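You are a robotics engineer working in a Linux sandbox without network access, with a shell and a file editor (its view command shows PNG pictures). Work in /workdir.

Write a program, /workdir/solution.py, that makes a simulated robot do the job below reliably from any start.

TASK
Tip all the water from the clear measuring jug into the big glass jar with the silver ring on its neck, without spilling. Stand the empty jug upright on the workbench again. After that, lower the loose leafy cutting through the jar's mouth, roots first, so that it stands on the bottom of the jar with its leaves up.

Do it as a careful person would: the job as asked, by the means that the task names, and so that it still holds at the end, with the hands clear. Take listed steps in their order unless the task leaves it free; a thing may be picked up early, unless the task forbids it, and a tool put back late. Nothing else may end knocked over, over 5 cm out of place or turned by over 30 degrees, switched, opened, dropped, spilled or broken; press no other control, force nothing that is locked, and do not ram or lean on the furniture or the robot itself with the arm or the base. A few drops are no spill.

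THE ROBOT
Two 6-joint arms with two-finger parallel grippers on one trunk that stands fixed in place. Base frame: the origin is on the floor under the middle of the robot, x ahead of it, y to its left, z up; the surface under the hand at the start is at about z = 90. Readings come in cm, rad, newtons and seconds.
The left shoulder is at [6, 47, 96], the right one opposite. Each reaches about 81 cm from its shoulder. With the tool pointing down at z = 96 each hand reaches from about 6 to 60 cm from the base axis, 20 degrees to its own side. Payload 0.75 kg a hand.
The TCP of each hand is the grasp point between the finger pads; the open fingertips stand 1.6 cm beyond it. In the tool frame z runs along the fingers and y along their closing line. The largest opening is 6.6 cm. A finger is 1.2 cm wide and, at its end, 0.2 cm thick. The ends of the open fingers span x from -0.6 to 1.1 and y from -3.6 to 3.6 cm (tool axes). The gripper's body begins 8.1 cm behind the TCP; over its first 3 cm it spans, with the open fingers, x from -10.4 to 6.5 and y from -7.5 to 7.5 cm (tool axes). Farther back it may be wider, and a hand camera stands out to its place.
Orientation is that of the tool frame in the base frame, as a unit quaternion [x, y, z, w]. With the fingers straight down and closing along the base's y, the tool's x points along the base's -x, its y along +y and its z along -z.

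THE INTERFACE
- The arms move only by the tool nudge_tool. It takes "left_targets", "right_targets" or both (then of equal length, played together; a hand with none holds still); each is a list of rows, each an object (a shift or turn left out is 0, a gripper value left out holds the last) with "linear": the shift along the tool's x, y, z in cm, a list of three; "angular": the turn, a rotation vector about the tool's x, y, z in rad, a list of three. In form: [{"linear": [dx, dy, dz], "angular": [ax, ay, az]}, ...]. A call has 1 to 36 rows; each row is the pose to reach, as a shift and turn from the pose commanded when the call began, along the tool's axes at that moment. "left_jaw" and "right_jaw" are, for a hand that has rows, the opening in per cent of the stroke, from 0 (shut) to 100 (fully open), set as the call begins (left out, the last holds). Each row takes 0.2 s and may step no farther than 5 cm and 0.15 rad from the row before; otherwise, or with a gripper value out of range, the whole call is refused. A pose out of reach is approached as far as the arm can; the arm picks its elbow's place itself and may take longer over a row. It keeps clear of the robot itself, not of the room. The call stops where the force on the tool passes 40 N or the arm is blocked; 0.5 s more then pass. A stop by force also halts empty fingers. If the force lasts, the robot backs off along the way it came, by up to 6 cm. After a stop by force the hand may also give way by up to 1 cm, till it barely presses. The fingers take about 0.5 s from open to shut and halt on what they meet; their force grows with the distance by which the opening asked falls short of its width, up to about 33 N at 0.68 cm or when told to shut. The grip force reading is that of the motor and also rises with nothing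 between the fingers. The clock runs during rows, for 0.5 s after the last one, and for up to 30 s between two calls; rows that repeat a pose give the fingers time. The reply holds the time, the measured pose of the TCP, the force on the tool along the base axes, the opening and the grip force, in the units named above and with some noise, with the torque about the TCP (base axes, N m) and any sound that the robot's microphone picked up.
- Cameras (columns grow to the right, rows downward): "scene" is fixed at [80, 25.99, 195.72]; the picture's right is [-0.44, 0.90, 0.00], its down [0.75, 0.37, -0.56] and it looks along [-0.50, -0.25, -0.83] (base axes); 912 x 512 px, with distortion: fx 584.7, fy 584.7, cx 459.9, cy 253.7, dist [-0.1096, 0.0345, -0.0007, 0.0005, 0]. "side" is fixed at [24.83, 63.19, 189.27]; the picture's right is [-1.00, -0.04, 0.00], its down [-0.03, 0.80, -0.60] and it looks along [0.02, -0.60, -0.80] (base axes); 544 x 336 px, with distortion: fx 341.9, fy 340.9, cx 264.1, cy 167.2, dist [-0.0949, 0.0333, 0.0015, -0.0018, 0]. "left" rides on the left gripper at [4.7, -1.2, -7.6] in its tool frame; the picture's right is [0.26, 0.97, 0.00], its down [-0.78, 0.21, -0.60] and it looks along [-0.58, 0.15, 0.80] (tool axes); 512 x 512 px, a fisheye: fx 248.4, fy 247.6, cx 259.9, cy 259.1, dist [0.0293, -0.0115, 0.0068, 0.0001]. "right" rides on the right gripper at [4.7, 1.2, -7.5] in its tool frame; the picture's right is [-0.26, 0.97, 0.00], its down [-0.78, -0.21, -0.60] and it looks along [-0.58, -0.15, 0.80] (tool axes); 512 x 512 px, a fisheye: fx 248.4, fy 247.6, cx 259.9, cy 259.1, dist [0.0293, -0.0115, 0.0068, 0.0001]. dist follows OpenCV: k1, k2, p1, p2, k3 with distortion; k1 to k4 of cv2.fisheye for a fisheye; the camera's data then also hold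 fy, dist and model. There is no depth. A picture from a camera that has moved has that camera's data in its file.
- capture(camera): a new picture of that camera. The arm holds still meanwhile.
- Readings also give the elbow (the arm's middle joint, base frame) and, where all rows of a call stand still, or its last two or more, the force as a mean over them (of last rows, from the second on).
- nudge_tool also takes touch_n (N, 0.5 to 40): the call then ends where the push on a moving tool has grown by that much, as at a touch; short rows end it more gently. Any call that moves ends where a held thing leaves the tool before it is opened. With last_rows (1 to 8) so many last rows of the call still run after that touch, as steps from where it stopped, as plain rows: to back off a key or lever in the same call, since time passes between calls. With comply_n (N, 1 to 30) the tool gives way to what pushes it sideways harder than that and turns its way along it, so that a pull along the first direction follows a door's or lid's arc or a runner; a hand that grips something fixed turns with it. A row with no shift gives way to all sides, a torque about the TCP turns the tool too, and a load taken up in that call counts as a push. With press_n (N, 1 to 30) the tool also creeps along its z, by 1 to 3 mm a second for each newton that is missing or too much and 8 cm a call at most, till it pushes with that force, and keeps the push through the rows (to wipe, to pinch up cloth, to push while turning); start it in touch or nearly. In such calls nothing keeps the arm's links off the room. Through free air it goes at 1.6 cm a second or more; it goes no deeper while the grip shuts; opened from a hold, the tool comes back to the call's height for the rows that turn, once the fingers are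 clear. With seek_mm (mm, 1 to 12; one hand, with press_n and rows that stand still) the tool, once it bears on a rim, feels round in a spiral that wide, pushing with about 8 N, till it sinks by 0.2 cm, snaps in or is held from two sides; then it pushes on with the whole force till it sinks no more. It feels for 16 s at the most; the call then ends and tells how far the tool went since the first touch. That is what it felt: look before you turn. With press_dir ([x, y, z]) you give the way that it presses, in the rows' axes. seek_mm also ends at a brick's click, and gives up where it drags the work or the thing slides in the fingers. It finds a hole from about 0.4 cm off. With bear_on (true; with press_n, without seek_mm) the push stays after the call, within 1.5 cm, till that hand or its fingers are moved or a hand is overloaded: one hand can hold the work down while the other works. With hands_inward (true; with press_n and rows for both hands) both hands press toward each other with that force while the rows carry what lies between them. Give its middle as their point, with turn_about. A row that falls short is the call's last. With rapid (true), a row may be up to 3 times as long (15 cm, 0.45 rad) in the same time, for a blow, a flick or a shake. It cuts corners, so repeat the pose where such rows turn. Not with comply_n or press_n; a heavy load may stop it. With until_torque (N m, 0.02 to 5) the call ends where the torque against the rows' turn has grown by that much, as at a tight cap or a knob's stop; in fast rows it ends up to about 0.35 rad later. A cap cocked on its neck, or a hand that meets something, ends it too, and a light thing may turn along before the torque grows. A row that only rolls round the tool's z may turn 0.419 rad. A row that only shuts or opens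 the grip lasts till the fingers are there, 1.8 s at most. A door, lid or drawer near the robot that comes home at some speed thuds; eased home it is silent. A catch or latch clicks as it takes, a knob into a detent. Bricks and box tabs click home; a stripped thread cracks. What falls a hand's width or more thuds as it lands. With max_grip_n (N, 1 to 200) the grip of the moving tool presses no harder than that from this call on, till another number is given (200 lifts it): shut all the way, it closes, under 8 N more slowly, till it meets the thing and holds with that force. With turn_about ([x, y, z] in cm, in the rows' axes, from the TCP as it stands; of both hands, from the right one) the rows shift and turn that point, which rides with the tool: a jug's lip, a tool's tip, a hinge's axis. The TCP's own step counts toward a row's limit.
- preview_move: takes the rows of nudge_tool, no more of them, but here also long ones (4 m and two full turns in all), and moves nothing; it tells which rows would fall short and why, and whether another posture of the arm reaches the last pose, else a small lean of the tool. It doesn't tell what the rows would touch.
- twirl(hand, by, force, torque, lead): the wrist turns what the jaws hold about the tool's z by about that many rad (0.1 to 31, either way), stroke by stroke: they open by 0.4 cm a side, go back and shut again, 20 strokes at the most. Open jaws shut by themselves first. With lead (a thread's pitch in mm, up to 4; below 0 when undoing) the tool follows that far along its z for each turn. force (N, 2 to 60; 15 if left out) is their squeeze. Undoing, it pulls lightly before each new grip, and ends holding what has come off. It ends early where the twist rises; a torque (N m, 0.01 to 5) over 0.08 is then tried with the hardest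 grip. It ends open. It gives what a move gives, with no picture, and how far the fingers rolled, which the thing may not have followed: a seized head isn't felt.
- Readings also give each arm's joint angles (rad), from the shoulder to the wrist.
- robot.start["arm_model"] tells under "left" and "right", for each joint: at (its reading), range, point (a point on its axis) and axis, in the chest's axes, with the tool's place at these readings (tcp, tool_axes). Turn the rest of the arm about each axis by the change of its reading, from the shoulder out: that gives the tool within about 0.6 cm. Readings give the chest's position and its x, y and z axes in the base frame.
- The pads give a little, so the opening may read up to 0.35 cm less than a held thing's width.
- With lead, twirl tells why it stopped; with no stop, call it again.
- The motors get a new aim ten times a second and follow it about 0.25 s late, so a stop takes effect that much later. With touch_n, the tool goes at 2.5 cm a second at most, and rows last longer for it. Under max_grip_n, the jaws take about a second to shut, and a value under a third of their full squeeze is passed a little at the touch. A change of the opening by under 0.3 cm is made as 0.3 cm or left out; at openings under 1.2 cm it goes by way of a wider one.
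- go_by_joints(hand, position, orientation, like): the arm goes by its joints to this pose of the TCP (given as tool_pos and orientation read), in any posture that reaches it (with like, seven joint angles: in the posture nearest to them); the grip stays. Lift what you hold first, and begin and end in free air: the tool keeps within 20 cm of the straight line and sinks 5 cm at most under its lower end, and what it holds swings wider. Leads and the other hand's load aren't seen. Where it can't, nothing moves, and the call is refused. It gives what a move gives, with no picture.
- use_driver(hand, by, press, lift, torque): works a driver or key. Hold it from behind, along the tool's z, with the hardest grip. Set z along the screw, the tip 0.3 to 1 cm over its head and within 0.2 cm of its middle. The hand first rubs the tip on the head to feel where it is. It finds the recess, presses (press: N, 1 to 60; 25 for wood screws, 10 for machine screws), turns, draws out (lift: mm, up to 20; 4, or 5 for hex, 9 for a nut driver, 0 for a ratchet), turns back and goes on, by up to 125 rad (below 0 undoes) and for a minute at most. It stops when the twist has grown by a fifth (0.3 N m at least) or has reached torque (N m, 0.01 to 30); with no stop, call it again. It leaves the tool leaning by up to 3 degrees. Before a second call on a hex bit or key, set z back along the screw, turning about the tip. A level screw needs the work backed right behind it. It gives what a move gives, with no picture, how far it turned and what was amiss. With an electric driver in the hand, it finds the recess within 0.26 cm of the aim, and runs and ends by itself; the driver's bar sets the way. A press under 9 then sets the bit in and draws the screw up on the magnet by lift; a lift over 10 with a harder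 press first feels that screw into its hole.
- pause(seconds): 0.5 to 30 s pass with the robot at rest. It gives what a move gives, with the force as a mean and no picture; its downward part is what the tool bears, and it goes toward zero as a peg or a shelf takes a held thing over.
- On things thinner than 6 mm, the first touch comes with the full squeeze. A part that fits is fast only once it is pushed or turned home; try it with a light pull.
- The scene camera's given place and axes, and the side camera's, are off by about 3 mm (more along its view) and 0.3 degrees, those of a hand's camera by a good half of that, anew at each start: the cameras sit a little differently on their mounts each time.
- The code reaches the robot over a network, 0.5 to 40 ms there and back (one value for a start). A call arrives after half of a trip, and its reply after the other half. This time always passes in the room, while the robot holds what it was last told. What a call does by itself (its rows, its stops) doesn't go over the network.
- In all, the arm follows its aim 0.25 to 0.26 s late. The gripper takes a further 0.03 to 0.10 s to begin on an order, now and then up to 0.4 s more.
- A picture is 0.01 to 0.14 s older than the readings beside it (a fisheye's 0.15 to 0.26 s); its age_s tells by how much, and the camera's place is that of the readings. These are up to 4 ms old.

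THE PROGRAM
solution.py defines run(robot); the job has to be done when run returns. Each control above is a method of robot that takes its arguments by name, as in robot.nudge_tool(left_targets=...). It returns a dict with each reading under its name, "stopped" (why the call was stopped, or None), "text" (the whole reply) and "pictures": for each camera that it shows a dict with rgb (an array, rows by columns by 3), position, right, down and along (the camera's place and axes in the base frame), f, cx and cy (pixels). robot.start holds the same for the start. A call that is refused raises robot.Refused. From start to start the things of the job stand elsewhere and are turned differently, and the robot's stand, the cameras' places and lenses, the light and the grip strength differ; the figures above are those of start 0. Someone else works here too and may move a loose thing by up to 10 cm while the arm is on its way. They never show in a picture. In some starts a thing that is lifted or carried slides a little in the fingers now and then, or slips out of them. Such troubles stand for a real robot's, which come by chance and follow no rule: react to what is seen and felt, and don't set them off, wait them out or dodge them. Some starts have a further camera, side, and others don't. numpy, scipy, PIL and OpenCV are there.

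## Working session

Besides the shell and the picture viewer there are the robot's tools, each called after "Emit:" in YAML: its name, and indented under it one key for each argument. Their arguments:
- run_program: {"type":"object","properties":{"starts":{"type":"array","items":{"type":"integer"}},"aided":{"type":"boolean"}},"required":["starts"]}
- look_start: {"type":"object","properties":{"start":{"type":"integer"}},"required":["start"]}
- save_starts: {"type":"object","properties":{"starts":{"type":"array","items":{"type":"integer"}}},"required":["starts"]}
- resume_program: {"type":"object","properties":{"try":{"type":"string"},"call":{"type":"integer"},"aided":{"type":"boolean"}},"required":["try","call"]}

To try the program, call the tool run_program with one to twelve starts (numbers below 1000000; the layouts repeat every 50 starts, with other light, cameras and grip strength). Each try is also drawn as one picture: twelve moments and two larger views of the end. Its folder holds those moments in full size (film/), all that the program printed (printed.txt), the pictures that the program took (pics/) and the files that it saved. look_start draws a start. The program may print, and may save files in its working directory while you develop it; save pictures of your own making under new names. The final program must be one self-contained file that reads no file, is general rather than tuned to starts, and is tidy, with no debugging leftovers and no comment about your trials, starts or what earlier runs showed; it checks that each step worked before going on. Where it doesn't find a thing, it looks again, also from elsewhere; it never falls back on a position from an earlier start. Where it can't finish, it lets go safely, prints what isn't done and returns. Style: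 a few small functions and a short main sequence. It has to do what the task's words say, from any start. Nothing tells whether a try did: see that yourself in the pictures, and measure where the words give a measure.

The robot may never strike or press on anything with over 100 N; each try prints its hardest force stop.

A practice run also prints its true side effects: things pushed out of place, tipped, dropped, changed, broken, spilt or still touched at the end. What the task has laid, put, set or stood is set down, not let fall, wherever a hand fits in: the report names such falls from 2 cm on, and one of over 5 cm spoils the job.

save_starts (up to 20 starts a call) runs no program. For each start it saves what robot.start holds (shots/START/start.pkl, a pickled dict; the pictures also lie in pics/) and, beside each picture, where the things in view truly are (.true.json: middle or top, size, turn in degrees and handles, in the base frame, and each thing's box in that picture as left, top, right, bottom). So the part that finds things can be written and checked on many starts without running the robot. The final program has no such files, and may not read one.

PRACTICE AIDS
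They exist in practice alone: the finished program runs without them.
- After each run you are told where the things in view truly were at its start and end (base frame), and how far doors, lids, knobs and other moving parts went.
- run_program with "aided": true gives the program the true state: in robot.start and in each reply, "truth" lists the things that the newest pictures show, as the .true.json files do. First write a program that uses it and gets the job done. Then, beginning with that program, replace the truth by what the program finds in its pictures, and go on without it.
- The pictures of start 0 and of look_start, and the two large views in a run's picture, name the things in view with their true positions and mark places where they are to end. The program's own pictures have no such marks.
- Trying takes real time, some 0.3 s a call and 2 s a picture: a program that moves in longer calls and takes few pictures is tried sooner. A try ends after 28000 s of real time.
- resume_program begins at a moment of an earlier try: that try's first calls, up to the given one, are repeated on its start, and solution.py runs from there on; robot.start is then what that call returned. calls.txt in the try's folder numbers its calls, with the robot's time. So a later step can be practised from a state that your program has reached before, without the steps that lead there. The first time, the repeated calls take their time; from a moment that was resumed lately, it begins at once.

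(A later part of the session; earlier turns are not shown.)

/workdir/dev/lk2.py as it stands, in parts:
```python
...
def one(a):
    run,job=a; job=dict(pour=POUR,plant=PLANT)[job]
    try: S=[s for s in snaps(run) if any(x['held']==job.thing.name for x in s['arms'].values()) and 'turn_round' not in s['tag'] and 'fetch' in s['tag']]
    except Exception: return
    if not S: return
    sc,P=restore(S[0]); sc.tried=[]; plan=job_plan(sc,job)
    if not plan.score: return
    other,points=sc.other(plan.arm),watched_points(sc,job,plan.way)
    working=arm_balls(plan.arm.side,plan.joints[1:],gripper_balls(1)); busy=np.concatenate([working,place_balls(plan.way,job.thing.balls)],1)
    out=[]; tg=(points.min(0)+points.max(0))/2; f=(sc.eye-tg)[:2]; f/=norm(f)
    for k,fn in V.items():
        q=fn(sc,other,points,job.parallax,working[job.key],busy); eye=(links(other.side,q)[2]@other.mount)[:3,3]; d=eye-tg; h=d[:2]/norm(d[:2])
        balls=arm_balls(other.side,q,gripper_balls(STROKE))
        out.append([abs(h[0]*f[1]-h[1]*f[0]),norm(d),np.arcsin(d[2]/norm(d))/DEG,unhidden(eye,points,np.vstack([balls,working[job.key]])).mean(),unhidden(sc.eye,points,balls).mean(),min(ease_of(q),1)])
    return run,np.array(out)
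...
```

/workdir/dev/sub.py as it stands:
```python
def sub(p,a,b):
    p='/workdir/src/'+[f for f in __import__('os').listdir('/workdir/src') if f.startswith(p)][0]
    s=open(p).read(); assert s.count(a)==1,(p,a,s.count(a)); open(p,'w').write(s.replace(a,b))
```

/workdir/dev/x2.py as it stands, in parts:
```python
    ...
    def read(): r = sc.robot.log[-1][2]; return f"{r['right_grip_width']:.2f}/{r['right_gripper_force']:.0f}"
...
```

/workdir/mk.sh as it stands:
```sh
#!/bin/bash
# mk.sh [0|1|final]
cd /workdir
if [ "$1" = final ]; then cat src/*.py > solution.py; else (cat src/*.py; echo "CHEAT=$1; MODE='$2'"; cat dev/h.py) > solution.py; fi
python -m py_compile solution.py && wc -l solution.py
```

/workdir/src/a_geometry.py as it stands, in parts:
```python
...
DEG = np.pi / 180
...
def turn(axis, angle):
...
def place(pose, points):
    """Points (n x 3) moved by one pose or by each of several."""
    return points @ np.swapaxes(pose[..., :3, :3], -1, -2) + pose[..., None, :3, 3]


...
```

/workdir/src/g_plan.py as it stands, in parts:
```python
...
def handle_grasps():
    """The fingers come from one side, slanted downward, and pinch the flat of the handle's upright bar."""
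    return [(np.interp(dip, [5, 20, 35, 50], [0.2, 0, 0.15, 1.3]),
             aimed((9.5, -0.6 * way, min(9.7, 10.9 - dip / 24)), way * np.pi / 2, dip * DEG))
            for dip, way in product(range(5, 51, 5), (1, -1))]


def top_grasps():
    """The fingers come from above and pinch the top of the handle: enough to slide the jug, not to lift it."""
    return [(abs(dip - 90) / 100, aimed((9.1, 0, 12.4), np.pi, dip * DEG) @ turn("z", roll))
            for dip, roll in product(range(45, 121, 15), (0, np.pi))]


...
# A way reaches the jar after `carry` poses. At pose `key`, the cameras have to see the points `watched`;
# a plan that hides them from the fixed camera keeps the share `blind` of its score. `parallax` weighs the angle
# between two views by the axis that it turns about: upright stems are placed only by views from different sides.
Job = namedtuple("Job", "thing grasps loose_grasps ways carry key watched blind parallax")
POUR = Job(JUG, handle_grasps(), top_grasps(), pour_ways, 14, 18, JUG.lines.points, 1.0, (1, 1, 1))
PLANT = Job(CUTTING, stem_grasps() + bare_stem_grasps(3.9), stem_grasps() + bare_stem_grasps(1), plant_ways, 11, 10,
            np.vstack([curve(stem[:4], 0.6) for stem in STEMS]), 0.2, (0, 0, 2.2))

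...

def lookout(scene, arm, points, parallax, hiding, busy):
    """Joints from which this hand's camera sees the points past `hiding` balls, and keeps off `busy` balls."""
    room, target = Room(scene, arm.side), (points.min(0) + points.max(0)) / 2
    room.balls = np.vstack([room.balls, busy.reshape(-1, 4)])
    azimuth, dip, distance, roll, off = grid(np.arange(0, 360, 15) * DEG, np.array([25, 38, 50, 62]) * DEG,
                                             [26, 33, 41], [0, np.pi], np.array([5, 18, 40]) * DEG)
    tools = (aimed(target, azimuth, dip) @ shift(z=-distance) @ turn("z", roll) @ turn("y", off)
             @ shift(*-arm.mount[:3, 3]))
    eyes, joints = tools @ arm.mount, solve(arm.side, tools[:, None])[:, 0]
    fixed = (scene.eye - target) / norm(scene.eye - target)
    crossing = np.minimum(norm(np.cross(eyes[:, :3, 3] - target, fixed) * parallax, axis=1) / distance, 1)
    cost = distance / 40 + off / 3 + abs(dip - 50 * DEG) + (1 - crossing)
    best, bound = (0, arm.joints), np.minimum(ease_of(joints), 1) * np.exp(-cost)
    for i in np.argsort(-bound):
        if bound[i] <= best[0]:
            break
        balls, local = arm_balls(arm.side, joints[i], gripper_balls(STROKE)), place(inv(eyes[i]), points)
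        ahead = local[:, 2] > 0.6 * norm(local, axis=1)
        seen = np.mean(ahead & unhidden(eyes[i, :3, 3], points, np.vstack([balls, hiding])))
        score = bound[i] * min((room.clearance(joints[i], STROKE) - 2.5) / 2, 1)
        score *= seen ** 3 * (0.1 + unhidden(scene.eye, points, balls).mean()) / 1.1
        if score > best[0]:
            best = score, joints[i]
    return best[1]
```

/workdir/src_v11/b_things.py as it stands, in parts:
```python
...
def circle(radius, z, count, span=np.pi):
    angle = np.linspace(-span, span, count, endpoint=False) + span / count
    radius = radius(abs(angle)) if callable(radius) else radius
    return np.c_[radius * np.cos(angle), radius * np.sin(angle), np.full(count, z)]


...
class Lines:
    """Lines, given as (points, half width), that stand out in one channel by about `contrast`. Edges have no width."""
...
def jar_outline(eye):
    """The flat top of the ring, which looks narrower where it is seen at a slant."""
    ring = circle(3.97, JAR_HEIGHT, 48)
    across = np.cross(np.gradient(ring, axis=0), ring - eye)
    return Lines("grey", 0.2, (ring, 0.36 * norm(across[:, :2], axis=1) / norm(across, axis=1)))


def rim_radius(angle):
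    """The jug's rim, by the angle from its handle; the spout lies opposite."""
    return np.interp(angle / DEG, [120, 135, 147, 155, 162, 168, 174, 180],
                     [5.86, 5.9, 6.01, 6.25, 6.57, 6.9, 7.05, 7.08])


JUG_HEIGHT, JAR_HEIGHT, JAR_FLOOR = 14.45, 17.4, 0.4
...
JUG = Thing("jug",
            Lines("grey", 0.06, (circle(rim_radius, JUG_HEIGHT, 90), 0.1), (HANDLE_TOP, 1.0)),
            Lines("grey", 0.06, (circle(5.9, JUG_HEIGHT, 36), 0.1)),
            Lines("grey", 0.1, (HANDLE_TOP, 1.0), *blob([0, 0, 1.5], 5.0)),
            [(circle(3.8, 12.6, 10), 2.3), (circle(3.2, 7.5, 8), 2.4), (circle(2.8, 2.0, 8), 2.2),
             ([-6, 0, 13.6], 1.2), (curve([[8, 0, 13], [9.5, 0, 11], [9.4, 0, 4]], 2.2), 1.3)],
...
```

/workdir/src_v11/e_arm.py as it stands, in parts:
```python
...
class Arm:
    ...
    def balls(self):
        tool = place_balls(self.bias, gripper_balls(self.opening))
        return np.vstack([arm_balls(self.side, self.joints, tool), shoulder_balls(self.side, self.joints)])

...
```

```bash
cd /workdir && python - <<'E'
import pickle,numpy as np
from numpy.linalg import norm
np.set_printoptions(precision=2,suppress=True)
A=pickle.load(open('dev/ring_now.pkl','rb')); B=pickle.load(open('dev/ring.pkl','rb'))
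for t in 'jug','cutting':
    E=np.array([[norm(x[:2]) for x in (a[3]['now'][1],b[3]['e'][1],b[3]['f'][1])]+[abs(x[2]) for x in (a[3]['now'][1],b[3]['e'][1],b[3]['f'][1])] for a,b in zip(A,B) if a[2]==t and norm(a[3]['now'][1])<3])
    print(t,E.mean(0).round(3).tolist())
print('e')
for a,b in zip(A,B):
    x,y=a[3]['now'][1],b[3]['e'][1]
    if abs(norm(x)-norm(y))>.2: print(a[:3],x,y)
print('f vs e')
for a,b in zip(A,B):
    x,y=b[3]['e'][1],b[3]['f'][1]
    if abs(norm(x)-norm(y))>.2: print(a[:3],x,y)
E
```

```text
jug [0.263, 0.263, 0.267, 0.242, 0.239, 0.243]
cutting [0.231, 0.218, 0.211, 0.225, 0.205, 0.21]
e
('034_start63', 10, 'jug') [-0.09  0.51 -0.8 ] [ 0.    0.16 -0.3 ]
('040_start126', 11, 'jug') [-0.11 -0.03 -0.19] [-0.   -0.34 -0.48]
('040_start129', 28, 'jug') [-0.39  0.58 -0.18] [-0.26  0.27 -0.27]
('044_start159', 13, 'jug') [0.02 0.26 1.17] [ 0.09  0.13 -0.24]
('044_start159', 30, 'cutting') [-0.41  0.19  0.97] [ 0.07 -0.09 -0.13]
('044_start159', 32, 'cutting') [-0.36  0.16  0.98] [-0.04 -0.09 -0.1 ]
('044_start159', 34, 'cutting') [-0.27  0.24  0.92] [-0.11 -0.07 -0.16]
('047_start94', 12, 'cutting') [0.49 0.66 0.2 ] [ 0.06 -0.12  0.  ]
('047_start94', 14, 'cutting') [0.53 0.62 0.78] [-0.14  0.02 -0.09]
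('047_start94', 16, 'cutting') [0.43 0.71 0.89] [ 0.08  0.12 -0.03]
('047_start94', 19, 'cutting') [0.56 0.73 0.82] [-0.03  0.08 -0.04]
f vs e
('034_start70', 22, 'cutting') [-0.22  0.83  0.3 ] [-0.3   0.57 -0.12]
('035_start102', 11, 'jug') [ 0.08  0.18 -0.07] [-0.34 -0.27 -0.53]
('035_start105', 11, 'jug') [ 0.08 -0.13  0.35] [ 0.12  0.87 -0.94]
('039_start112', 24, 'cutting') [-0.02  0.34  0.22] [-0.09  0.03 -0.11]
('039_start120', 23, 'cutting') [-0.52  0.32 -0.02] [-0.34  0.16 -0.09]
('040_start124', 22, 'cutting') [-0.35  0.55 -0.19] [-0.36  0.62 -0.58]
('041_start168', 7, 'cutting') [0.08 0.24 0.27] [ 0.07  0.06 -0.1 ]
('043_start168', 16, 'cutting') [-0.02 -0.05 -0.17] [-0.02 -0.11 -0.59]
('044_start176', 28, 'cutting') [-0.32  0.43  0.3 ] [-0.25 -0.03 -0.02]
('044_start187', 23, 'cutting') [-0.21  0.39  0.24] [-0.    0.1  -0.25]
('047_start149', 7, 'cutting') [-0.14  0.49  0.31] [-0.03  0.12 -0.09]
```

```bash
cd /workdir && python dev/lk2.py pour | cut -c1-130; cat dev/mo5.py | tail -8; python dev/mo5.py 99 2>&1 | tail -8
```

```text
pour 41 cross dist dip seen scene ease
old [ 0.48 29.61 40.71  0.99  1.    0.98] cross<.35: 15 dip<30: 9 dist>38 1 min [ 0.   26.   25.    0.95  0.95  0.81]
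z2.2 [ 0.48 29.61 40.71  0.99  1.    0.98] cross<.35: 15 dip<30: 9 dist>38 1 min [ 0.   26.   25.    0.95  0.95  0.81]
h1 [ 0.7  31.07 37.37  0.99  1.    0.99] cross<.35: 3 dip<30: 14 dist>38 5 min [ 0.22 26.   25.    0.86  0.95  0.74]
h1.3 [ 0.7  31.05 37.34  0.99  1.    0.99] cross<.35: 3 dip<30: 15 dist>38 4 min [ 0.22 26.   25.    0.86  1.    0.74]
mix [ 0.57 30.15 39.51  1.    1.    0.99] cross<.35: 11 dip<30: 10 dist>38 2 min [ 0.   26.   25.    0.94  0.95  0.86]
034_start63 0.71/41/25/1.0 0.71/41/25/1.0 0.71/41/25/1.0 0.71/41/25/1.0 0.71/41/25/1.0
034_start70 0.22/33/50/1.0 0.22/33/50/1.0 0.68/33/25/1.0 0.68/33/25/1.0 0.22/33/50/1.0
034_start73 0.00/26/50/1.0 0.00/26/50/1.0 0.87/33/38/1.0 0.87/33/38/1.0 0.87/33/38/1.0
034_start74 0.83/33/25/1.0 0.83/33/25/1.0 0.83/33/25/1.0 0.83/33/25/1.0 0.83/33/25/1.0
034_start75 0.75/33/25/1.0 0.75/33/25/1.0 0.75/33/25/1.0 0.75/33/25/1.0 0.75/33/25/1.0
038_start32 0.22/26/38/1.0 0.22/26/38/1.0 0.22/26/38/1.0 0.22/26/38/1.0 0.22/26/38/1.0
038_start36 0.06/33/50/1.0 0.06/33/50/1.0 0.45/41/38/1.0 0.66/41/25/1.0 0.32/33/38/1.0
039_start112 0.28/26/38/1.0 0.28/26/38/1.0 0.69/33/50/1.0 0.69/33/50/1.0 0.69/33/38/1.0
039_start113 0.97/33/25/1.0 0.97/33/25/1.0 1.00/33/25/1.0 1.00/33/25/1.0 0.97/33/25/1.0
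039_start114 0.04/33/50/0.9 0.04/33/50/0.9 0.74/41/25/0.9 0.74/41/25/0.9 0.22/33/38/1.0
039_start119 0.00/33/50/1.0 0.00/33/50/1.0 0.26/26/38/1.0 0.26/26/38/1.0 0.00/33/50/1.0
039_start121 0.22/33/50/1.0 0.22/33/50/1.0 0.68/33/25/1.0 0.68/33/25/1.0 0.22/33/50/1.0
040_start122 0.13/26/50/1.0 0.13/26/50/1.0 0.61/33/50/1.0 0.61/33/50/1.0 0.13/26/50/1.0
040_start123 0.09/26/50/1.0 0.09/26/50/1.0 0.82/33/38/1.0 0.82/33/38/1.0 0.82/33/38/1.0
040_start124 0.73/33/25/1.0 0.73/33/25/1.0 0.73/33/25/1.0 0.73/33/25/1.0 0.73/33/25/1.0
040_start125 0.50/26/38/1.0 0.50/26/38/1.0 0.50/26/38/1.0 0.71/33/25/1.0 0.50/26/38/1.0
040_start126 0.32/33/25/1.0 0.32/33/25/1.0 0.32/33/25/1.0 0.32/33/25/1.0 0.32/33/25/1.0
044_start159 0.98/33/25/1.0 0.98/33/25/1.0 0.98/33/25/1.0 0.98/33/25/1.0 0.98/33/25/1.0
044_start163 0.89/33/38/1.0 0.89/33/38/1.0 1.00/33/25/1.0 0.89/33/38/1.0 0.98/33/25/1.0
044_start166 0.73/33/25/1.0 0.73/33/25/1.0 0.73/33/25/1.0 0.73/33/25/1.0 0.73/33/25/1.0
044_start175 0.01/26/50/1.0 0.01/26/50/1.0 0.86/33/25/1.0 0.86/33/25/1.0 0.01/26/50/1.0
044_start176 0.24/33/25/1.0 0.24/33/25/1.0 0.48/33/38/0.9 0.48/33/38/0.9 0.24/33/25/1.0
044_start183 0.16/26/50/1.0 0.16/26/50/1.0 0.63/26/38/1.0 0.63/26/38/1.0 0.16/26/50/1.0
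044_start200 0.21/33/38/1.0 0.21/33/38/1.0 0.95/41/25/1.0 0.84/41/25/1.0 0.45/41/38/1.0
    free=[a for a in s['arms'].values() if not a['held']][0]; cam=(free['reading']@free['mount'])[:3,3]
    a,b=(eye-jar)[:2],(cam-jar)[:2]; a,b=a/norm(a),b/norm(b); E=np.array(E)
    R.append((abs(a[0]*b[1]-a[1]*b[0]),np.mean(norm(E[:,:2],axis=1)),abs(E[:,2]).mean(),norm(cam-jar),norm(E[:,:2],axis=1).max()))
A=np.array(R)
for lo,hi in (0,.2),(.2,.4),(.4,.6),(.6,.8),(.8,1.1):
    m=(A[:,0]>=lo)&(A[:,0]<hi); print(lo,hi,m.sum(),'xy, z, dist',A[m,1:4].mean(0).round(2),'max',A[m,4].max(initial=0).round(2))
for lo,hi in (0,30),(30,38),(38,60):
    m=(A[:,3]>=lo)&(A[:,3]<hi); print('dist',lo,hi,m.sum(),A[m,1:4].mean(0).round(2),'max',A[m,4].max(initial=0).round(2))
0 0.2 12 xy, z, dist [ 0.3  0.2 28.4] max 0.85
0.2 0.4 9 xy, z, dist [ 0.26  0.15 30.28] max 0.61
0.4 0.6 5 xy, z, dist [ 0.3   0.21 28.8 ] max 1.57
0.6 0.8 15 xy, z, dist [ 0.35  0.24 30.53] max 2.04
0.8 1.1 10 xy, z, dist [ 0.33  0.31 32.98] max 0.7
dist 0 30 30 [ 0.29  0.19 27.43] max 0.87
dist 30 38 17 [ 0.32  0.25 33.05] max 1.57
dist 38 60 4 [ 0.47  0.41 40.03] max 2.04
```

```bash
cd /workdir && cat dev/sub.py && python - <<'E'
exec(open('dev/sub.py').read())
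sub('b','''    """The flat top of the ring, which looks narrower where it is seen at a slant."""
    ring = circle(3.97, JAR_HEIGHT, 48)
    across = np.cross(np.gradient(ring, axis=0), ring - eye)
    return Lines("grey", 0.2, (ring, 0.36 * norm(across[:, :2], axis=1) / norm(across, axis=1)))
''','''    """The flat top of the ring, which looks narrower where it is seen at a slant.

    From near by and low down, the ring's lower edge shows through the mouth, and must not be taken for its top.
    """
    ring = circle(3.97, JAR_HEIGHT, 48)
    across = np.cross(np.gradient(ring, axis=0), ring - eye)
    lines = [(ring, 0.36 * norm(across[:, :2], axis=1) / norm(across, axis=1))]
    if 25 * DEG < np.arctan2(eye[2] - JAR_HEIGHT, norm(eye[:2])) < 42 * DEG and norm(eye) < 80:
        lines.append((place(turn("z", np.arctan2(-eye[1], -eye[0])), circle(3.97, 15.2, 20, 55 * DEG)), 0.12))
    return Lines("grey", 0.2, *lines)
''')
sub('g','''# a plan that hides them from the fixed camera keeps the share `blind` of its score. `parallax` weighs the angle
# between two views by the axis that it turns about: upright stems are placed only by views from different sides.
Job = namedtuple("Job", "thing grasps loose_grasps ways carry key watched blind parallax")
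POUR = Job(JUG, handle_grasps(), top_grasps(), pour_ways, 14, 18, JUG.lines.points, 1.0, (1, 1, 1))
''','''# a plan that hides them from the fixed camera keeps the share `blind` of its score.
Job = namedtuple("Job", "thing grasps loose_grasps ways carry key watched blind slender")
POUR = Job(JUG, handle_grasps(), top_grasps(), pour_ways, 14, 18, JUG.lines.points, 1.0, False)
''')
sub('g','0.2, (0, 0, 2.2))','0.2, True)')
sub('g','''def lookout(scene, arm, points, parallax, hiding, busy):
    """Joints from which this hand's camera sees the points past `hiding` balls, and keeps off `busy` balls."""
''','''def lookout(scene, arm, points, slender, hiding, busy):
    """Joints from which this hand's camera sees the points past `hiding` balls, and keeps off `busy` balls.

    Its view should cross that of the fixed camera; for a `slender` upright thing, only a view from the side does.
    """
''')
sub('g','''    crossing = np.minimum(norm(np.cross(eyes[:, :3, 3] - target, fixed) * parallax, axis=1) / distance, 1)
''','''    if slender:
        crossing = np.minimum(1.3 * abs(np.sin(azimuth - np.arctan2(fixed[1], fixed[0]))), 1)
    else:
        crossing = norm(np.cross(eyes[:, :3, 3] - target, fixed), axis=1) / distance
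''')
sub('h','job.parallax','job.slender')
E
./mk.sh 0 plant; awk 'length>120' src/*.py
```

```text
def sub(p,a,b):
    p='/workdir/src/'+[f for f in __import__('os').listdir('/workdir/src') if f.startswith(p)][0]
    s=open(p).read(); assert s.count(a)==1,(p,a,s.count(a)); open(p,'w').write(s.replace(a,b))
1380 solution.py
```

Emit:
run_program:
  starts: [144,194,209,199,219,221,228,132,250,225]
  aided: true

```text
start 144: the program ran to its end; ended at 252 s after 156 calls; force stops 0; side effects: none; picture: runs/048_start144/film.png
truly, at the start (base frame, cm): measuring jug middle [43.7, 37.0, 97.2], turned -135.0 degrees; big mason jar middle [47.4, 14.9, 98.7], turned 167.0 degrees; workbench top top [63.5, -13.0, 90.0], turned -90.0 degrees; pothos cutting middle [43.4, -18.8, 103.9], turned 175.0 degrees; mason jar top [47.4, 14.9, 90.4], turned 167.0 degrees; bottle opener middle [40.5, 65.4, 90.6], turned -146.0 degrees; pliers middle [56.4, -39.1, 90.8], turned -90.0 degrees; jar ring middle [47.4, 14.9, 106.6], turned 167.0 degrees; kitchen scale tare button middle [58.9, 36.5, 91.9], slid to -0.0 (shut 0.0, open 0.2); case clip middle [52.8, 67.1, 91.3], turned to -0.0 degrees (shut 0.0, open 90.0); 9 mm heat-shrink tube middle [58.5, 31.7, 90.4], turned -85.0 degrees; sponge middle [63.0, -48.5, 91.6]; 9 mm heat-shrink tube middle [59.7, 30.0, 90.4], turned -93.0 degrees; 9 mm heat-shrink tube middle [61.1, 63.9, 90.6], turned -90.0 degrees; 9 mm heat-shrink tube middle [61.1, 64.9, 90.6], turned -90.0 degrees; second drone motor middle [56.7, -21.2, 91.9], turned to -0.0 degrees (shut 0.0, open 360.0)
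truly, at the end (base frame, cm): measuring jug middle [43.7, 37.0, 97.2], turned -135.0 degrees; big mason jar middle [47.4, 14.9, 98.7], turned 167.0 degrees; workbench top top [63.5, -13.0, 90.0], turned -90.0 degrees; pothos cutting middle [52.5, 14.4, 104.3], turned 152.0 degrees; mason jar top [47.4, 14.9, 90.4], turned 167.0 degrees; jar ring middle [47.4, 14.9, 106.6], turned 167.0 degrees
truly, parts that move: kitchen scale tare button slides from 0 (shut) to 2 (open) mm: -0 at the start, -0 to -0 on the way, -0 at the end; case clip turns from 0 (shut) to 90 (open) degrees: -0 at the start, -0 to -0 on the way, -0 at the end; second drone motor turns from 0 (shut) to 360 (open) degrees: -0 at the start, -0 to -0 on the way, -0 at the end; second drone motor turns from 0 (shut) to 360 (open) degrees: -0 at the start, -0 to -0 on the way, -0 at the end; second drone motor turns from 0 (shut) to 360 (open) degrees: -0 at the start, -0 to -0 on the way, -0 at the end; second drone motor turns from 0 (shut) to 360 (open) degrees: -0 at the start, -0 to -0 on the way, -0 at the end; second drone motor turns from 0 (shut) to 360 (open) degrees: -0 at the start, -0 to -0 on the way, -0 at the end; top left parts cabinet drawer slides from 0 (shut) to 125 (open) mm: 0 at the start, 0 to 0 on the way, 0 at the end

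start 194: the program ran to its end; ended at 270 s after 165 calls; force stops 0; side effects: none; picture: runs/048_start194/film.png
truly, at the start (base frame, cm): measuring jug middle [43.7, 37.0, 97.2], turned -135.0 degrees; big mason jar middle [47.4, 14.9, 98.7], turned 167.0 degrees; workbench top top [63.5, -13.0, 90.0], turned -90.0 degrees; pothos cutting middle [43.4, -18.8, 103.9], turned 175.0 degrees; mason jar top [47.4, 14.9, 90.4], turned 167.0 degrees; bottle opener middle [40.5, 65.4, 90.6], turned -146.0 degrees; pliers middle [56.4, -39.1, 90.8], turned -90.0 degrees; jar ring middle [47.4, 14.9, 106.6], turned 167.0 degrees; kitchen scale tare button middle [58.9, 36.5, 91.9], slid to -0.0 (shut 0.0, open 0.2); case clip middle [52.8, 67.1, 91.3], turned to -0.0 degrees (shut 0.0, open 90.0); 9 mm heat-shrink tube middle [58.5, 31.7, 90.4], turned -85.0 degrees; sponge middle [63.0, -48.5, 91.6]; 9 mm heat-shrink tube middle [59.7, 30.0, 90.4], turned -93.0 degrees; 9 mm heat-shrink tube middle [61.1, 63.9, 90.6], turned -90.0 degrees; 9 mm heat-shrink tube middle [61.1, 64.9, 90.6], turned -90.0 degrees; second drone motor middle [56.7, -21.2, 91.9], turned to -0.0 degrees (shut 0.0, open 360.0)
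truly, at the end (base frame, cm): measuring jug middle [43.7, 37.0, 97.2], turned -135.0 degrees; big mason jar middle [47.4, 14.9, 98.7], turned 167.0 degrees; workbench top top [63.5, -13.0, 90.0], turned -90.0 degrees; pothos cutting middle [51.3, 18.2, 104.3], turned -167.0 degrees; mason jar top [47.4, 14.9, 90.4], turned 167.0 degrees; jar ring middle [47.4, 14.9, 106.6], turned 167.0 degrees
truly, parts that move: kitchen scale tare button slides from 0 (shut) to 2 (open) mm: -0 at the start, -0 to -0 on the way, -0 at the end; case clip turns from 0 (shut) to 90 (open) degrees: -0 at the start, -0 to -0 on the way, -0 at the end; second drone motor turns from 0 (shut) to 360 (open) degrees: -0 at the start, -0 to -0 on the way, -0 at the end; second drone motor turns from 0 (shut) to 360 (open) degrees: -0 at the start, -0 to -0 on the way, -0 at the end; second drone motor turns from 0 (shut) to 360 (open) degrees: -0 at the start, -0 to -0 on the way, -0 at the end; second drone motor turns from 0 (shut) to 360 (open) degrees: -0 at the start, -0 to -0 on the way, -0 at the end; second drone motor turns from 0 (shut) to 360 (open) degrees: -0 at the start, -0 to -0 on the way, -0 at the end

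start 209: the program ran to its end; ended at 274 s after 158 calls; force stops 0; side effects: none; picture: runs/048_start209/film.png
truly, at the start (base frame, cm): measuring jug middle [37.1, 33.8, 97.2], turned -5.0 degrees; big mason jar middle [42.6, 18.0, 98.7], turned -31.0 degrees; workbench top top [58.5, -13.0, 90.0], turned -90.0 degrees; pothos cutting middle [31.6, -17.2, 103.9], turned -80.0 degrees; mason jar top [42.6, 18.0, 90.4], turned -31.0 degrees; bottle opener middle [35.5, 65.4, 90.6], turned -146.0 degrees; jar ring middle [42.6, 18.0, 106.6], turned -31.0 degrees; key ring middle [38.7, 67.5, 90.3], turned to -0.5 degrees (shut -5.0, open 150.0); pliers middle [51.4, -39.1, 90.8], turned -90.0 degrees; kitchen scale tare button middle [53.9, 36.5, 91.9], slid to -0.0 (shut 0.0, open 0.2); 4 mm heat-shrink tube middle [50.8, 62.6, 90.7], turned -90.0 degrees; case clip middle [47.8, 67.1, 91.3], turned to -0.0 degrees (shut 0.0, open 90.0); 4 mm heat-shrink tube middle [51.0, 63.1, 90.7], turned -90.0 degrees; 4 mm heat-shrink tube middle [51.1, 63.5, 90.7], turned -90.0 degrees; 4 mm heat-shrink tube middle [51.0, 63.9, 90.7], turned -90.0 degrees; 4 mm heat-shrink tube middle [51.1, 64.3, 90.7], turned -90.0 degrees
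truly, at the end (base frame, cm): measuring jug middle [37.1, 33.8, 97.2], turned -5.0 degrees; big mason jar middle [42.6, 18.0, 98.7], turned -31.0 degrees; workbench top top [58.5, -13.0, 90.0], turned -90.0 degrees; pothos cutting middle [37.7, 18.7, 104.3], turned -27.0 degrees; mason jar top [42.6, 18.0, 90.4], turned -31.0 degrees; jar ring middle [42.6, 18.0, 106.6], turned -31.0 degrees; pliers middle [51.4, -39.1, 90.8], turned -90.0 degrees; kitchen scale tare button middle [53.9, 36.5, 91.9], slid to -0.0 (shut 0.0, open 0.2)
truly, parts that move: key ring turns from -5 (shut) to 150 (open) degrees: -0.5 at the start, -0.5 to -0.5 on the way, -0.5 at the end; kitchen scale tare button slides from 0 (shut) to 2 (open) mm: -0 at the start, -0 to -0 on the way, -0 at the end; case clip turns from 0 (shut) to 90 (open) degrees: -0 at the start, -0 to -0 on the way, -0 at the end; second drone motor turns from 0 (shut) to 360 (open) degrees: -0 at the start, -0 to -0 on the way, -0 at the end; second drone motor turns from 0 (shut) to 360 (open) degrees: -0 at the start, -0 to -0 on the way, -0 at the end; second drone motor turns from 0 (shut) to 360 (open) degrees: -0 at the start, -0 to -0 on the way, -0 at the end; second drone motor turns from 0 (shut) to 360 (open) degrees: -0 at the start, -0 to -0 on the way, -0 at the end; second drone motor turns from 0 (shut) to 360 (open) degrees: -0 at the start, -0 to -0 on the way, -0 at the end

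start 199: the program ran to its end; ended at 191 s after 118 calls; force stops 0; side effects: none; picture: runs/048_start199/film.png
truly, at the start (base frame, cm): measuring jug middle [32.2, 22.3, 97.2], turned 154.0 degrees; big mason jar middle [35.0, 4.6, 98.7], turned 85.0 degrees; workbench top top [58.5, -18.0, 90.0], turned -90.0 degrees; pothos cutting middle [28.9, -14.8, 103.9], turned -1.0 degrees; mason jar top [35.0, 4.6, 90.4], turned 85.0 degrees; bottle opener middle [35.5, 60.4, 90.6], turned -146.0 degrees; pliers middle [51.4, -44.1, 90.8], turned -90.0 degrees; case clip middle [47.8, 62.1, 91.3], turned to -0.0 degrees (shut 0.0, open 90.0); sponge middle [58.0, -53.5, 91.6]; 9 mm heat-shrink tube middle [56.2, 57.9, 90.6], turned -90.0 degrees; 9 mm heat-shrink tube middle [56.1, 58.9, 90.6], turned -90.0 degrees; second drone motor middle [51.7, -26.2, 91.9], turned to -0.0 degrees (shut 0.0, open 360.0); 9 mm heat-shrink tube middle [56.1, 59.9, 90.6], turned -90.0 degrees; 9 mm heat-shrink tube middle [56.2, 60.9, 90.6], turned -90.0 degrees; 9 mm heat-shrink tube middle [56.2, 61.9, 90.6], turned -90.0 degrees; 9 mm heat-shrink tube middle [56.2, 62.9, 90.6], turned -90.0 degrees
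truly, at the end (base frame, cm): measuring jug middle [32.2, 22.3, 97.2], turned 154.0 degrees; big mason jar middle [35.0, 4.6, 98.7], turned 85.0 degrees; workbench top top [58.5, -18.0, 90.0], turned -90.0 degrees; pothos cutting middle [30.3, 6.4, 104.3], turned -42.0 degrees; mason jar top [35.0, 4.6, 90.4], turned 85.0 degrees; jar ring middle [35.0, 4.6, 106.6], turned 85.0 degrees; bottle opener middle [35.5, 60.4, 90.6], turned -146.0 degrees; pliers middle [51.4, -44.1, 90.8], turned -90.0 degrees
truly, parts that move: case clip turns from 0 (shut) to 90 (open) degrees: -0 at the start, -0 to -0 on the way, -0 at the end; second drone motor turns from 0 (shut) to 360 (open) degrees: -0 at the start, -0 to -0 on the way, -0 at the end; key ring turns from -5 (shut) to 150 (open) degrees: -0.5 at the start, -0.5 to -0.5 on the way, -0.5 at the end; second drone motor turns from 0 (shut) to 360 (open) degrees: -0 at the start, -0 to -0 on the way, -0 at the end; second drone motor turns from 0 (shut) to 360 (open) degrees: -0 at the start, -0 to -0 on the way, -0 at the end; second drone motor turns from 0 (shut) to 360 (open) degrees: -0 at the start, -0 to -0 on the way, -0 at the end; second drone motor turns from 0 (shut) to 360 (open) degrees: -0 at the start, -0 to -0 on the way, -0 at the end

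start 219: the program ran to its end; ended at 189 s after 116 calls; force stops 0; side effects: none; picture: runs/048_start219/film.png
truly, at the start (base frame, cm): measuring jug middle [43.0, 33.0, 97.2], turned -21.0 degrees; big mason jar middle [45.7, 2.9, 98.7], turned 118.0 degrees; workbench top top [63.5, -18.0, 90.0], turned -90.0 degrees; pothos cutting middle [37.1, -18.6, 103.9], turned 108.0 degrees; mason jar top [45.7, 2.9, 90.4], turned 118.0 degrees; bottle opener middle [40.5, 60.4, 90.6], turned -146.0 degrees; pliers middle [56.4, -44.1, 90.8], turned -90.0 degrees; case clip middle [52.8, 62.1, 91.3], turned to -0.0 degrees (shut 0.0, open 90.0); kitchen scale tare button middle [58.9, 31.5, 91.9], slid to -0.0 (shut 0.0, open 0.2); sponge middle [63.0, -53.5, 91.6]; second drone motor middle [56.7, -26.2, 91.9], turned to -0.0 degrees (shut 0.0, open 360.0); 9 mm heat-shrink tube middle [61.2, 57.9, 90.6], turned -90.0 degrees; 9 mm heat-shrink tube middle [61.1, 58.9, 90.6], turned -90.0 degrees; 9 mm heat-shrink tube middle [61.1, 59.9, 90.6], turned -90.0 degrees; 9 mm heat-shrink tube middle [61.2, 60.9, 90.6], turned -90.0 degrees; 4 mm heat-shrink tube middle [55.7, 69.7, 90.7], turned -90.0 degrees
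truly, at the end (base frame, cm): measuring jug middle [43.0, 33.0, 97.2], turned -21.0 degrees; big mason jar middle [45.7, 2.9, 98.7], turned 118.0 degrees; workbench top top [63.5, -18.0, 90.0], turned -90.0 degrees; pothos cutting middle [49.8, -0.2, 104.3], turned 124.0 degrees; mason jar top [45.7, 2.9, 90.4], turned 118.0 degrees; bottle opener middle [40.5, 60.4, 90.6], turned -146.0 degrees
truly, parts that move: case clip turns from 0 (shut) to 90 (open) degrees: -0 at the start, -0 to -0 on the way, -0 at the end; kitchen scale tare button slides from 0 (shut) to 2 (open) mm: -0 at the start, -0 to -0 on the way, -0 at the end; second drone motor turns from 0 (shut) to 360 (open) degrees: -0 at the start, -0 to -0 on the way, -0 at the end; second drone motor turns from 0 (shut) to 360 (open) degrees: -0 at the start, -0 to -0 on the way, -0 at the end; second drone motor turns from 0 (shut) to 360 (open) degrees: -0 at the start, -0 to -0 on the way, -0 at the end

start 221: the program ran to its end; ended at 211 s after 116 calls; force stops 0; side effects: none; picture: runs/048_start221/film.png
truly, at the start (base frame, cm): measuring jug middle [29.0, 28.0, 97.2], turned 115.0 degrees; big mason jar middle [36.5, 5.7, 98.7], turned -115.0 degrees; workbench top top [58.5, -18.0, 90.0], turned -90.0 degrees; pothos cutting middle [29.7, -21.0, 103.9], turned 66.0 degrees; mason jar top [36.5, 5.7, 90.4], turned -115.0 degrees; bottle opener middle [35.5, 60.4, 90.6], turned -146.0 degrees; key ring middle [38.7, 62.5, 90.3], turned to -0.5 degrees (shut -5.0, open 150.0); pliers middle [51.4, -44.1, 90.8], turned -90.0 degrees; case clip middle [47.8, 62.1, 91.3], turned to -0.0 degrees (shut 0.0, open 90.0); 4 mm heat-shrink tube middle [50.8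, 57.6, 90.7], turned -90.0 degrees; 4 mm heat-shrink tube middle [51.0, 58.1, 90.7], turned -90.0 degrees; 4 mm heat-shrink tube middle [51.0, 57.4, 90.4], turned -90.0 degrees; 4 mm heat-shrink tube middle [51.1, 58.5, 90.7], turned -90.0 degrees; 4 mm heat-shrink tube middle [51.0, 58.9, 90.7], turned -90.0 degrees; 4 mm heat-shrink tube middle [51.1, 59.3, 90.7], turned -90.0 degrees; 4 mm heat-shrink tube middle [51.0, 59.7, 90.7], turned -90.0 degrees
truly, at the end (base frame, cm): measuring jug middle [29.0, 28.0, 97.2], turned 115.0 degrees; big mason jar middle [36.5, 5.7, 98.7], turned -115.0 degrees; workbench top top [58.5, -18.0, 90.0], turned -90.0 degrees; pothos cutting middle [38.5, 1.1, 104.3], turned 93.0 degrees; mason jar top [36.5, 5.7, 90.4], turned -115.0 degrees; jar ring middle [36.5, 5.7, 106.6], turned -115.0 degrees; bottle opener middle [35.5, 60.4, 90.6], turned -146.0 degrees; pliers middle [51.4, -44.1, 90.8], turned -90.0 degrees
truly, parts that move: key ring turns from -5 (shut) to 150 (open) degrees: -0.5 at the start, -0.5 to -0.5 on the way, -0.5 at the end; case clip turns from 0 (shut) to 90 (open) degrees: -0 at the start, -0 to -0 on the way, -0 at the end; second drone motor turns from 0 (shut) to 360 (open) degrees: -0 at the start, -0 to -0 on the way, -0 at the end; second drone motor turns from 0 (shut) to 360 (open) degrees: -0 at the start, -0 to -0 on the way, -0 at the end; second drone motor turns from 0 (shut) to 360 (open) degrees: -0 at the start, -0 to -0 on the way, -0 at the end; kitchen scale tare button slides from 0 (shut) to 2 (open) mm: -0 at the start, -0 to -0 on the way, -0 at the end

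start 228: the program ran to its end; ended at 195 s after 119 calls; force stops 0; side effects: none; picture: runs/048_start228/film.png
truly, at the start (base frame, cm): measuring jug middle [36.7, 35.9, 97.2], turned -48.0 degrees; big mason jar middle [37.4, 4.8, 98.7], turned -125.0 degrees; workbench top top [58.5, -18.0, 90.0], turned -90.0 degrees; pothos cutting middle [38.0, -18.5, 103.9], turned 121.0 degrees; mason jar top [37.4, 4.8, 90.4], turned -125.0 degrees; bottle opener middle [35.5, 60.4, 90.6], turned -146.0 degrees; key ring middle [38.7, 62.5, 90.3], turned to -0.5 degrees (shut -5.0, open 150.0); pliers middle [51.4, -44.1, 90.8], turned -90.0 degrees; case clip middle [47.8, 62.1, 91.3], turned to -0.0 degrees (shut 0.0, open 90.0); kitchen scale tare button middle [53.9, 31.5, 91.9], slid to -0.0 (shut 0.0, open 0.2); sponge middle [58.0, -53.5, 91.6]; 9 mm heat-shrink tube middle [56.2, 57.9, 90.6], turned -90.0 degrees; 9 mm heat-shrink tube middle [56.1, 58.9, 90.6], turned -90.0 degrees; second drone motor middle [51.7, -26.2, 91.9], turned to -0.0 degrees (shut 0.0, open 360.0); 9 mm heat-shrink tube middle [56.1, 59.9, 90.6], turned -90.0 degrees; 9 mm heat-shrink tube middle [56.2, 60.9, 90.6], turned -90.0 degrees
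truly, at the end (base frame, cm): measuring jug middle [36.7, 35.9, 97.2], turned -48.0 degrees; big mason jar middle [37.4, 4.8, 98.7], turned -125.0 degrees; workbench top top [58.5, -18.0, 90.0], turned -90.0 degrees; pothos cutting middle [38.4, 0.0, 104.3], turned 80.0 degrees; mason jar top [37.4, 4.8, 90.4], turned -125.0 degrees; jar ring middle [37.4, 4.8, 106.6], turned -125.0 degrees; bottle opener middle [35.5, 60.4, 90.6], turned -146.0 degrees; pliers middle [51.4, -44.1, 90.8], turned -90.0 degrees; second drone motor middle [51.7, -26.2, 91.9], turned to -0.0 degrees (shut 0.0, open 360.0)
truly, parts that move: key ring turns from -5 (shut) to 150 (open) degrees: -0.5 at the start, -0.5 to -0.5 on the way, -0.5 at the end; case clip turns from 0 (shut) to 90 (open) degrees: -0 at the start, -0 to -0 on the way, -0 at the end; kitchen scale tare button slides from 0 (shut) to 2 (open) mm: -0 at the start, -0 to -0 on the way, -0 at the end; second drone motor turns from 0 (shut) to 360 (open) degrees: -0 at the start, -0 to -0 on the way, -0 at the end; second drone motor turns from 0 (shut) to 360 (open) degrees: -0 at the start, -0 to -0 on the way, -0 at the end; second drone motor turns from 0 (shut) to 360 (open) degrees: -0 at the start, -0 to -0 on the way, -0 at the end

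start 132: the program ran to its end; ended at 224 s after 125 calls; force stops 0; side effects: none; picture: runs/048_start132/film.png
truly, at the start (base frame, cm): measuring jug middle [36.5, 25.4, 97.2], turned -96.0 degrees; big mason jar middle [40.9, 7.0, 98.7], turned -135.0 degrees; workbench top top [58.5, -8.0, 90.0], turned -90.0 degrees; pothos cutting middle [34.6, -16.8, 103.9], turned 112.0 degrees; mason jar top [40.9, 7.0, 90.4], turned -135.0 degrees; kitchen scale tare button middle [53.9, 41.5, 91.9], slid to -0.0 (shut 0.0, open 0.2); bottle opener middle [35.5, 70.4, 90.6], turned -146.0 degrees; pliers middle [51.4, -34.1, 90.8], turned -90.0 degrees; 9 mm heat-shrink tube middle [53.5, 36.7, 90.4], turned -85.0 degrees; key ring middle [38.7, 72.5, 90.3], turned to -0.5 degrees (shut -5.0, open 150.0); sponge middle [58.0, -43.5, 91.6]; 9 mm heat-shrink tube middle [54.7, 35.0, 90.4], turned -93.0 degrees; pack C yellow plug middle [60.0, 26.8, 101.0], turned 5.0 degrees; pack checker middle [56.2, 30.0, 91.3], turned -90.0 degrees; kitchen scale middle [62.5, 47.0, 90.9], turned -90.0 degrees; red battery lead middle [59.8, 22.6, 100.0]
truly, at the end (base frame, cm): measuring jug middle [36.5, 25.4, 97.2], turned -96.0 degrees; big mason jar middle [40.9, 7.0, 98.7], turned -135.0 degrees; workbench top top [58.5, -8.0, 90.0], turned -90.0 degrees; pothos cutting middle [41.0, 2.4, 104.3], turned 74.0 degrees; mason jar top [40.9, 7.0, 90.4], turned -135.0 degrees; jar ring middle [40.9, 7.0, 106.6], turned -135.0 degrees; pliers middle [51.4, -34.1, 90.8], turned -90.0 degrees
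truly, parts that move: kitchen scale tare button slides from 0 (shut) to 2 (open) mm: -0 at the start, -0 to -0 on the way, -0 at the end; key ring turns from -5 (shut) to 150 (open) degrees: -0.5 at the start, -0.5 to -0.5 on the way, -0.5 at the end; second drone motor turns from 0 (shut) to 360 (open) degrees: -0 at the start, -0 to -0 on the way, -0 at the end; second drone motor turns from 0 (shut) to 360 (open) degrees: -0 at the start, -0 to -0 on the way, -0 at the end; second drone motor turns from 0 (shut) to 360 (open) degrees: -0 at the start, -0 to -0 on the way, -0 at the end; second drone motor turns from 0 (shut) to 360 (open) degrees: -0 at the start, -0 to -0 on the way, -0 at the end

start 250: the program ran to its end; ended at 267 s after 162 calls; force stops 0; side effects: none; picture: runs/048_start250/film.png
truly, at the start (base frame, cm): measuring jug middle [28.3, 35.7, 97.2], turned 92.0 degrees; big mason jar middle [38.8, 9.8, 98.7], turned 108.0 degrees; workbench top top [58.5, -18.0, 90.0], turned -90.0 degrees; pothos cutting middle [30.7, -32.5, 103.9], turned 47.0 degrees; mason jar top [38.8, 9.8, 90.4], turned 108.0 degrees; bottle opener middle [35.5, 60.4, 90.6], turned -146.0 degrees; 4 mm heat-shrink tube middle [51.0, 57.4, 90.4], turned -90.0 degrees; key ring middle [38.7, 62.5, 90.3], turned to -0.5 degrees (shut -5.0, open 150.0); 4 mm heat-shrink tube middle [51.0, 58.1, 90.7], turned -90.0 degrees; 4 mm heat-shrink tube middle [51.1, 58.5, 90.7], turned -90.0 degrees; 4 mm heat-shrink tube middle [51.0, 58.9, 90.7], turned -90.0 degrees; case clip middle [47.8, 62.1, 91.3], turned to -0.0 degrees (shut 0.0, open 90.0); 4 mm heat-shrink tube middle [51.1, 59.3, 90.7], turned -90.0 degrees; 4 mm heat-shrink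 tube middle [51.0, 59.7, 90.7], turned -90.0 degrees; 4 mm heat-shrink tube middle [51.0, 61.8, 90.7], turned -89.0 degrees; 9 mm heat-shrink tube middle [56.2, 57.9, 90.6], turned -90.0 degrees
truly, at the end (base frame, cm): measuring jug middle [28.3, 35.7, 97.2], turned 92.0 degrees; big mason jar middle [38.8, 9.8, 98.7], turned 108.0 degrees; workbench top top [58.5, -18.0, 90.0], turned -90.0 degrees; pothos cutting middle [39.6, 5.0, 104.3], turned 79.0 degrees; mason jar top [38.8, 9.8, 90.4], turned 108.0 degrees; jar ring middle [38.8, 9.8, 106.6], turned 108.0 degrees; pliers middle [51.4, -44.1, 90.8], turned -90.0 degrees; bottle opener middle [35.5, 60.4, 90.6], turned -146.0 degrees; second drone motor middle [51.7, -26.2, 91.9], turned to -0.0 degrees (shut 0.0, open 360.0)
truly, parts that move: key ring turns from -5 (shut) to 150 (open) degrees: -0.5 at the start, -0.5 to -0.5 on the way, -0.5 at the end; case clip turns from 0 (shut) to 90 (open) degrees: -0 at the start, -0 to -0 on the way, -0 at the end; second drone motor turns from 0 (shut) to 360 (open) degrees: -0 at the start, -0 to -0 on the way, -0 at the end; second drone motor turns from 0 (shut) to 360 (open) degrees: -0 at the start, -0 to -0 on the way, -0 at the end; second drone motor turns from 0 (shut) to 360 (open) degrees: -0 at the start, -0 to -0 on the way, -0 at the end; second drone motor turns from 0 (shut) to 360 (open) degrees: -0 at the start, -0 to -0 on the way, -0 at the end; kitchen scale tare button slides from 0 (shut) to 2 (open) mm: -0 at the start, -0 to -0 on the way, -0 at the end

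start 225: the program ran to its end; ended at 194 s after 119 calls; force stops 0; side effects: none; picture: runs/048_start225/film.png
truly, at the start (base frame, cm): measuring jug middle [37.6, 16.9, 97.2], turned 92.0 degrees; big mason jar middle [31.9, 0.2, 98.7], turned 176.0 degrees; workbench top top [58.5, -18.0, 90.0], turned -90.0 degrees; pothos cutting middle [28.8, -27.7, 103.9], turned 61.0 degrees; mason jar top [31.9, 0.2, 90.4], turned 176.0 degrees; bottle opener middle [35.5, 60.4, 90.6], turned -146.0 degrees; key ring middle [38.7, 62.5, 90.3], turned to -0.5 degrees (shut -5.0, open 150.0); pliers middle [51.4, -44.1, 90.8], turned -90.0 degrees; case clip middle [47.8, 62.1, 91.3], turned to -0.0 degrees (shut 0.0, open 90.0); kitchen scale tare button middle [53.9, 31.5, 91.9], slid to -0.0 (shut 0.0, open 0.2); sponge middle [58.0, -53.5, 91.6]; 9 mm heat-shrink tube middle [56.2, 57.9, 90.6], turned -90.0 degrees; 9 mm heat-shrink tube middle [56.1, 58.9, 90.6], turned -90.0 degrees; 9 mm heat-shrink tube middle [56.1, 59.9, 90.6], turned -90.0 degrees; second drone motor middle [51.7, -26.2, 91.9], turned to -0.0 degrees (shut 0.0, open 360.0); 9 mm heat-shrink tube middle [56.2, 60.9, 90.6], turned -90.0 degrees
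truly, at the end (base frame, cm): measuring jug middle [37.6, 16.9, 97.2], turned 92.0 degrees; big mason jar middle [31.9, 0.2, 98.7], turned 176.0 degrees; workbench top top [58.5, -18.0, 90.0], turned -90.0 degrees; pothos cutting middle [33.7, -4.7, 104.3], turned 90.0 degrees; mason jar top [31.9, 0.2, 90.4], turned 176.0 degrees; jar ring middle [31.9, 0.2, 106.6], turned 176.0 degrees; bottle opener middle [35.5, 60.4, 90.6], turned -146.0 degrees; pliers middle [51.4, -44.1, 90.8], turned -90.0 degrees
truly, parts that move: key ring turns from -5 (shut) to 150 (open) degrees: -0.5 at the start, -0.5 to -0.5 on the way, -0.5 at the end; case clip turns from 0 (shut) to 90 (open) degrees: -0 at the start, -0 to -0 on the way, -0 at the end; kitchen scale tare button slides from 0 (shut) to 2 (open) mm: -0 at the start, -0 to -0 on the way, -0 at the end; second drone motor turns from 0 (shut) to 360 (open) degrees: -0 at the start, -0 to -0 on the way, -0 at the end; second drone motor turns from 0 (shut) to 360 (open) degrees: -0 at the start, -0 to -0 on the way, -0 at the end; second drone motor turns from 0 (shut) to 360 (open) degrees: -0 at the start, -0 to -0 on the way, -0 at the end
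```

```bash
cd /workdir && python dev/mo4.py 048 | tail -10; grep -h '!!' runs/048_*/log.txt | cut -c1-170; for f in runs/048_*/printed.txt; do [ -s $f ] && echo $f && cat $f; done; grep -h 'release cutting' runs/048_*/log.txt | cut -c1-90
```

```text
cross 0.51 shown 1.00 err 0.14 along 0.10 across 0.03 looks 4 dist 43 crosshand 0.84 048_start250
cross 0.65 shown 1.00 err 0.15 along 0.13 across 0.04 looks 4 dist 43 crosshand 0.81 048_start144
cross 0.71 shown 1.00 err 0.11 along 0.03 across 0.06 looks 4 dist 35 crosshand 0.97 048_start199
cross 0.74 shown 1.00 err 0.08 along 0.04 across 0.03 looks 4 dist 43 crosshand 0.78 048_start219
cross 0.77 shown 1.00 err 0.19 along 0.14 across 0.06 looks 4 dist 43 crosshand 0.87 048_start194
cross 0.82 shown 0.70 err 0.16 along 0.08 across 0.01 looks 4 dist 42 crosshand 0.93 048_start228
cross 0.85 shown 0.70 err 0.16 along 0.01 across 0.05 looks 4 dist 43 crosshand 0.58 048_start132
cross 0.88 shown 0.80 err 0.16 along 0.10 across 0.10 looks 4 dist 28 crosshand 0.82 048_start225
cross 0.90 shown 0.83 err 0.17 along 0.13 across 0.08 looks 4 dist 43 crosshand 0.04 048_start209
cross 1.00 shown 0.70 err 0.21 along 0.11 across 0.16 looks 4 dist 35 crosshand 0.91 048_start221
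  !! moved 111 pothos cutting [41.2, 2.2, 104.3] 74.0 -> [41.0, 2.4, 104.3] 74.0 tilt 0
  !! moved 41 pothos cutting [43.2, -11.8, 104.0] 141.0 -> [43.4, -11.4, 103.9] 140.0 tilt 0
  !! moved 143 pothos cutting [52.6, 14.7, 104.6] 152.0 -> [52.5, 14.4, 104.3] 152.0 tilt 0
  !! moved 44 pothos cutting [43.1, -8.6, 104.2] 176.0 -> [42.9, -7.9, 103.9] 178.0 tilt 0
  !! moved 152 pothos cutting [51.5, 18.3, 104.5] -166.0 -> [51.3, 18.2, 104.3] -167.0 tilt 0
  !! moved 41 pothos cutting [29.3, -12.0, 104.6] -26.0 -> [28.8, -12.3, 104.2] -25.0 tilt 2
  !! moved 43 pothos cutting [28.7, -12.3, 104.1] -25.0 -> [28.3, -12.6, 103.9] -25.0 tilt 0
  !! moved 144 pothos cutting [37.3, 18.4, 104.3] -25.0 -> [37.7, 18.7, 104.3] -27.0 tilt 0
  !! moved 103 pothos cutting [38.2, 0.7, 104.3] 86.0 -> [38.9, 1.2, 104.3] 93.0 tilt 1
  !! moved 104 pothos cutting [38.9, 1.2, 104.3] 93.0 -> [38.5, 1.1, 104.3] 93.0 tilt 0
  !! moved 41 pothos cutting [26.8, -18.6, 104.7] 46.0 -> [26.5, -19.1, 104.4] 46.0 tilt 4
  !! moved 45 pothos cutting [26.1, -19.0, 104.4] 47.0 -> [26.0, -20.1, 103.9] 46.0 tilt 1
  release cutting est z 0.61 true 0.20000000000000284 tilt 1 Fz [4.1, 3.7, -3.3, 5.5, 5.9,
  release cutting est z 0.28 true -0.09999999999999432 tilt 2 Fz [-4.0, -3.1, -2.9, 0.2, -
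  release cutting est z 0.26 true 0.7000000000000028 tilt 1 Fz [3.7, 6.4, -5.2, 3.9, 3.9, 
  release cutting est z 0.40 true 0.09999999999999432 tilt 2 Fz [0.7, -3.7, -4.5, -3.1, -4
  release cutting est z 0.21 true 0.5 tilt 1 Fz [2.4, 4.3, -3.1, 5.9, 2.5, 4.9, 3.9, 5.6, 
  release cutting est z 0.56 true 0.29999999999999716 tilt 0 Fz [6.1, 2.4, 5.5, 5.8, 5.0, 
  release cutting est z 0.07 true 0.0 tilt 5 Fz [-3.5, -6.9, -4.7, -3.8, -0.1, -5.8, -7.6,
  release cutting est z 0.24 true 0.4000000000000057 tilt 0 Fz [4.2, 5.3, -4.8, 2.9, 4.8, 
  release cutting est z 0.13 true 0.5 tilt 1 Fz [3.5, 7.6, 0.3, 5.4, 5.6, 4.9, 4.3, 3.1, 3
  release cutting est z 0.22 true 0.4000000000000057 tilt 0 Fz [5.5, -4.1, 3.9, 2.2, 5.1, 
  release cutting est z 0.30 true 0.4000000000000057 tilt 0 Fz [5.5, -3.0, -1.8, 4.4, 4.3,
  release cutting est z 0.71 true 0.4000000000000057 tilt 0 Fz [4.9, -3.1, 1.1, 6.4, 4.2, 
  release cutting est z 0.10 true -0.09999999999999432 tilt 6 Fz [3.9, 0.0, 4.2, 5.9, -8.0
  release cutting est z 0.44 true 0.4000000000000057 tilt 0 Fz [5.6, -5.2, 2.1, 5.5, 3.9, 
```

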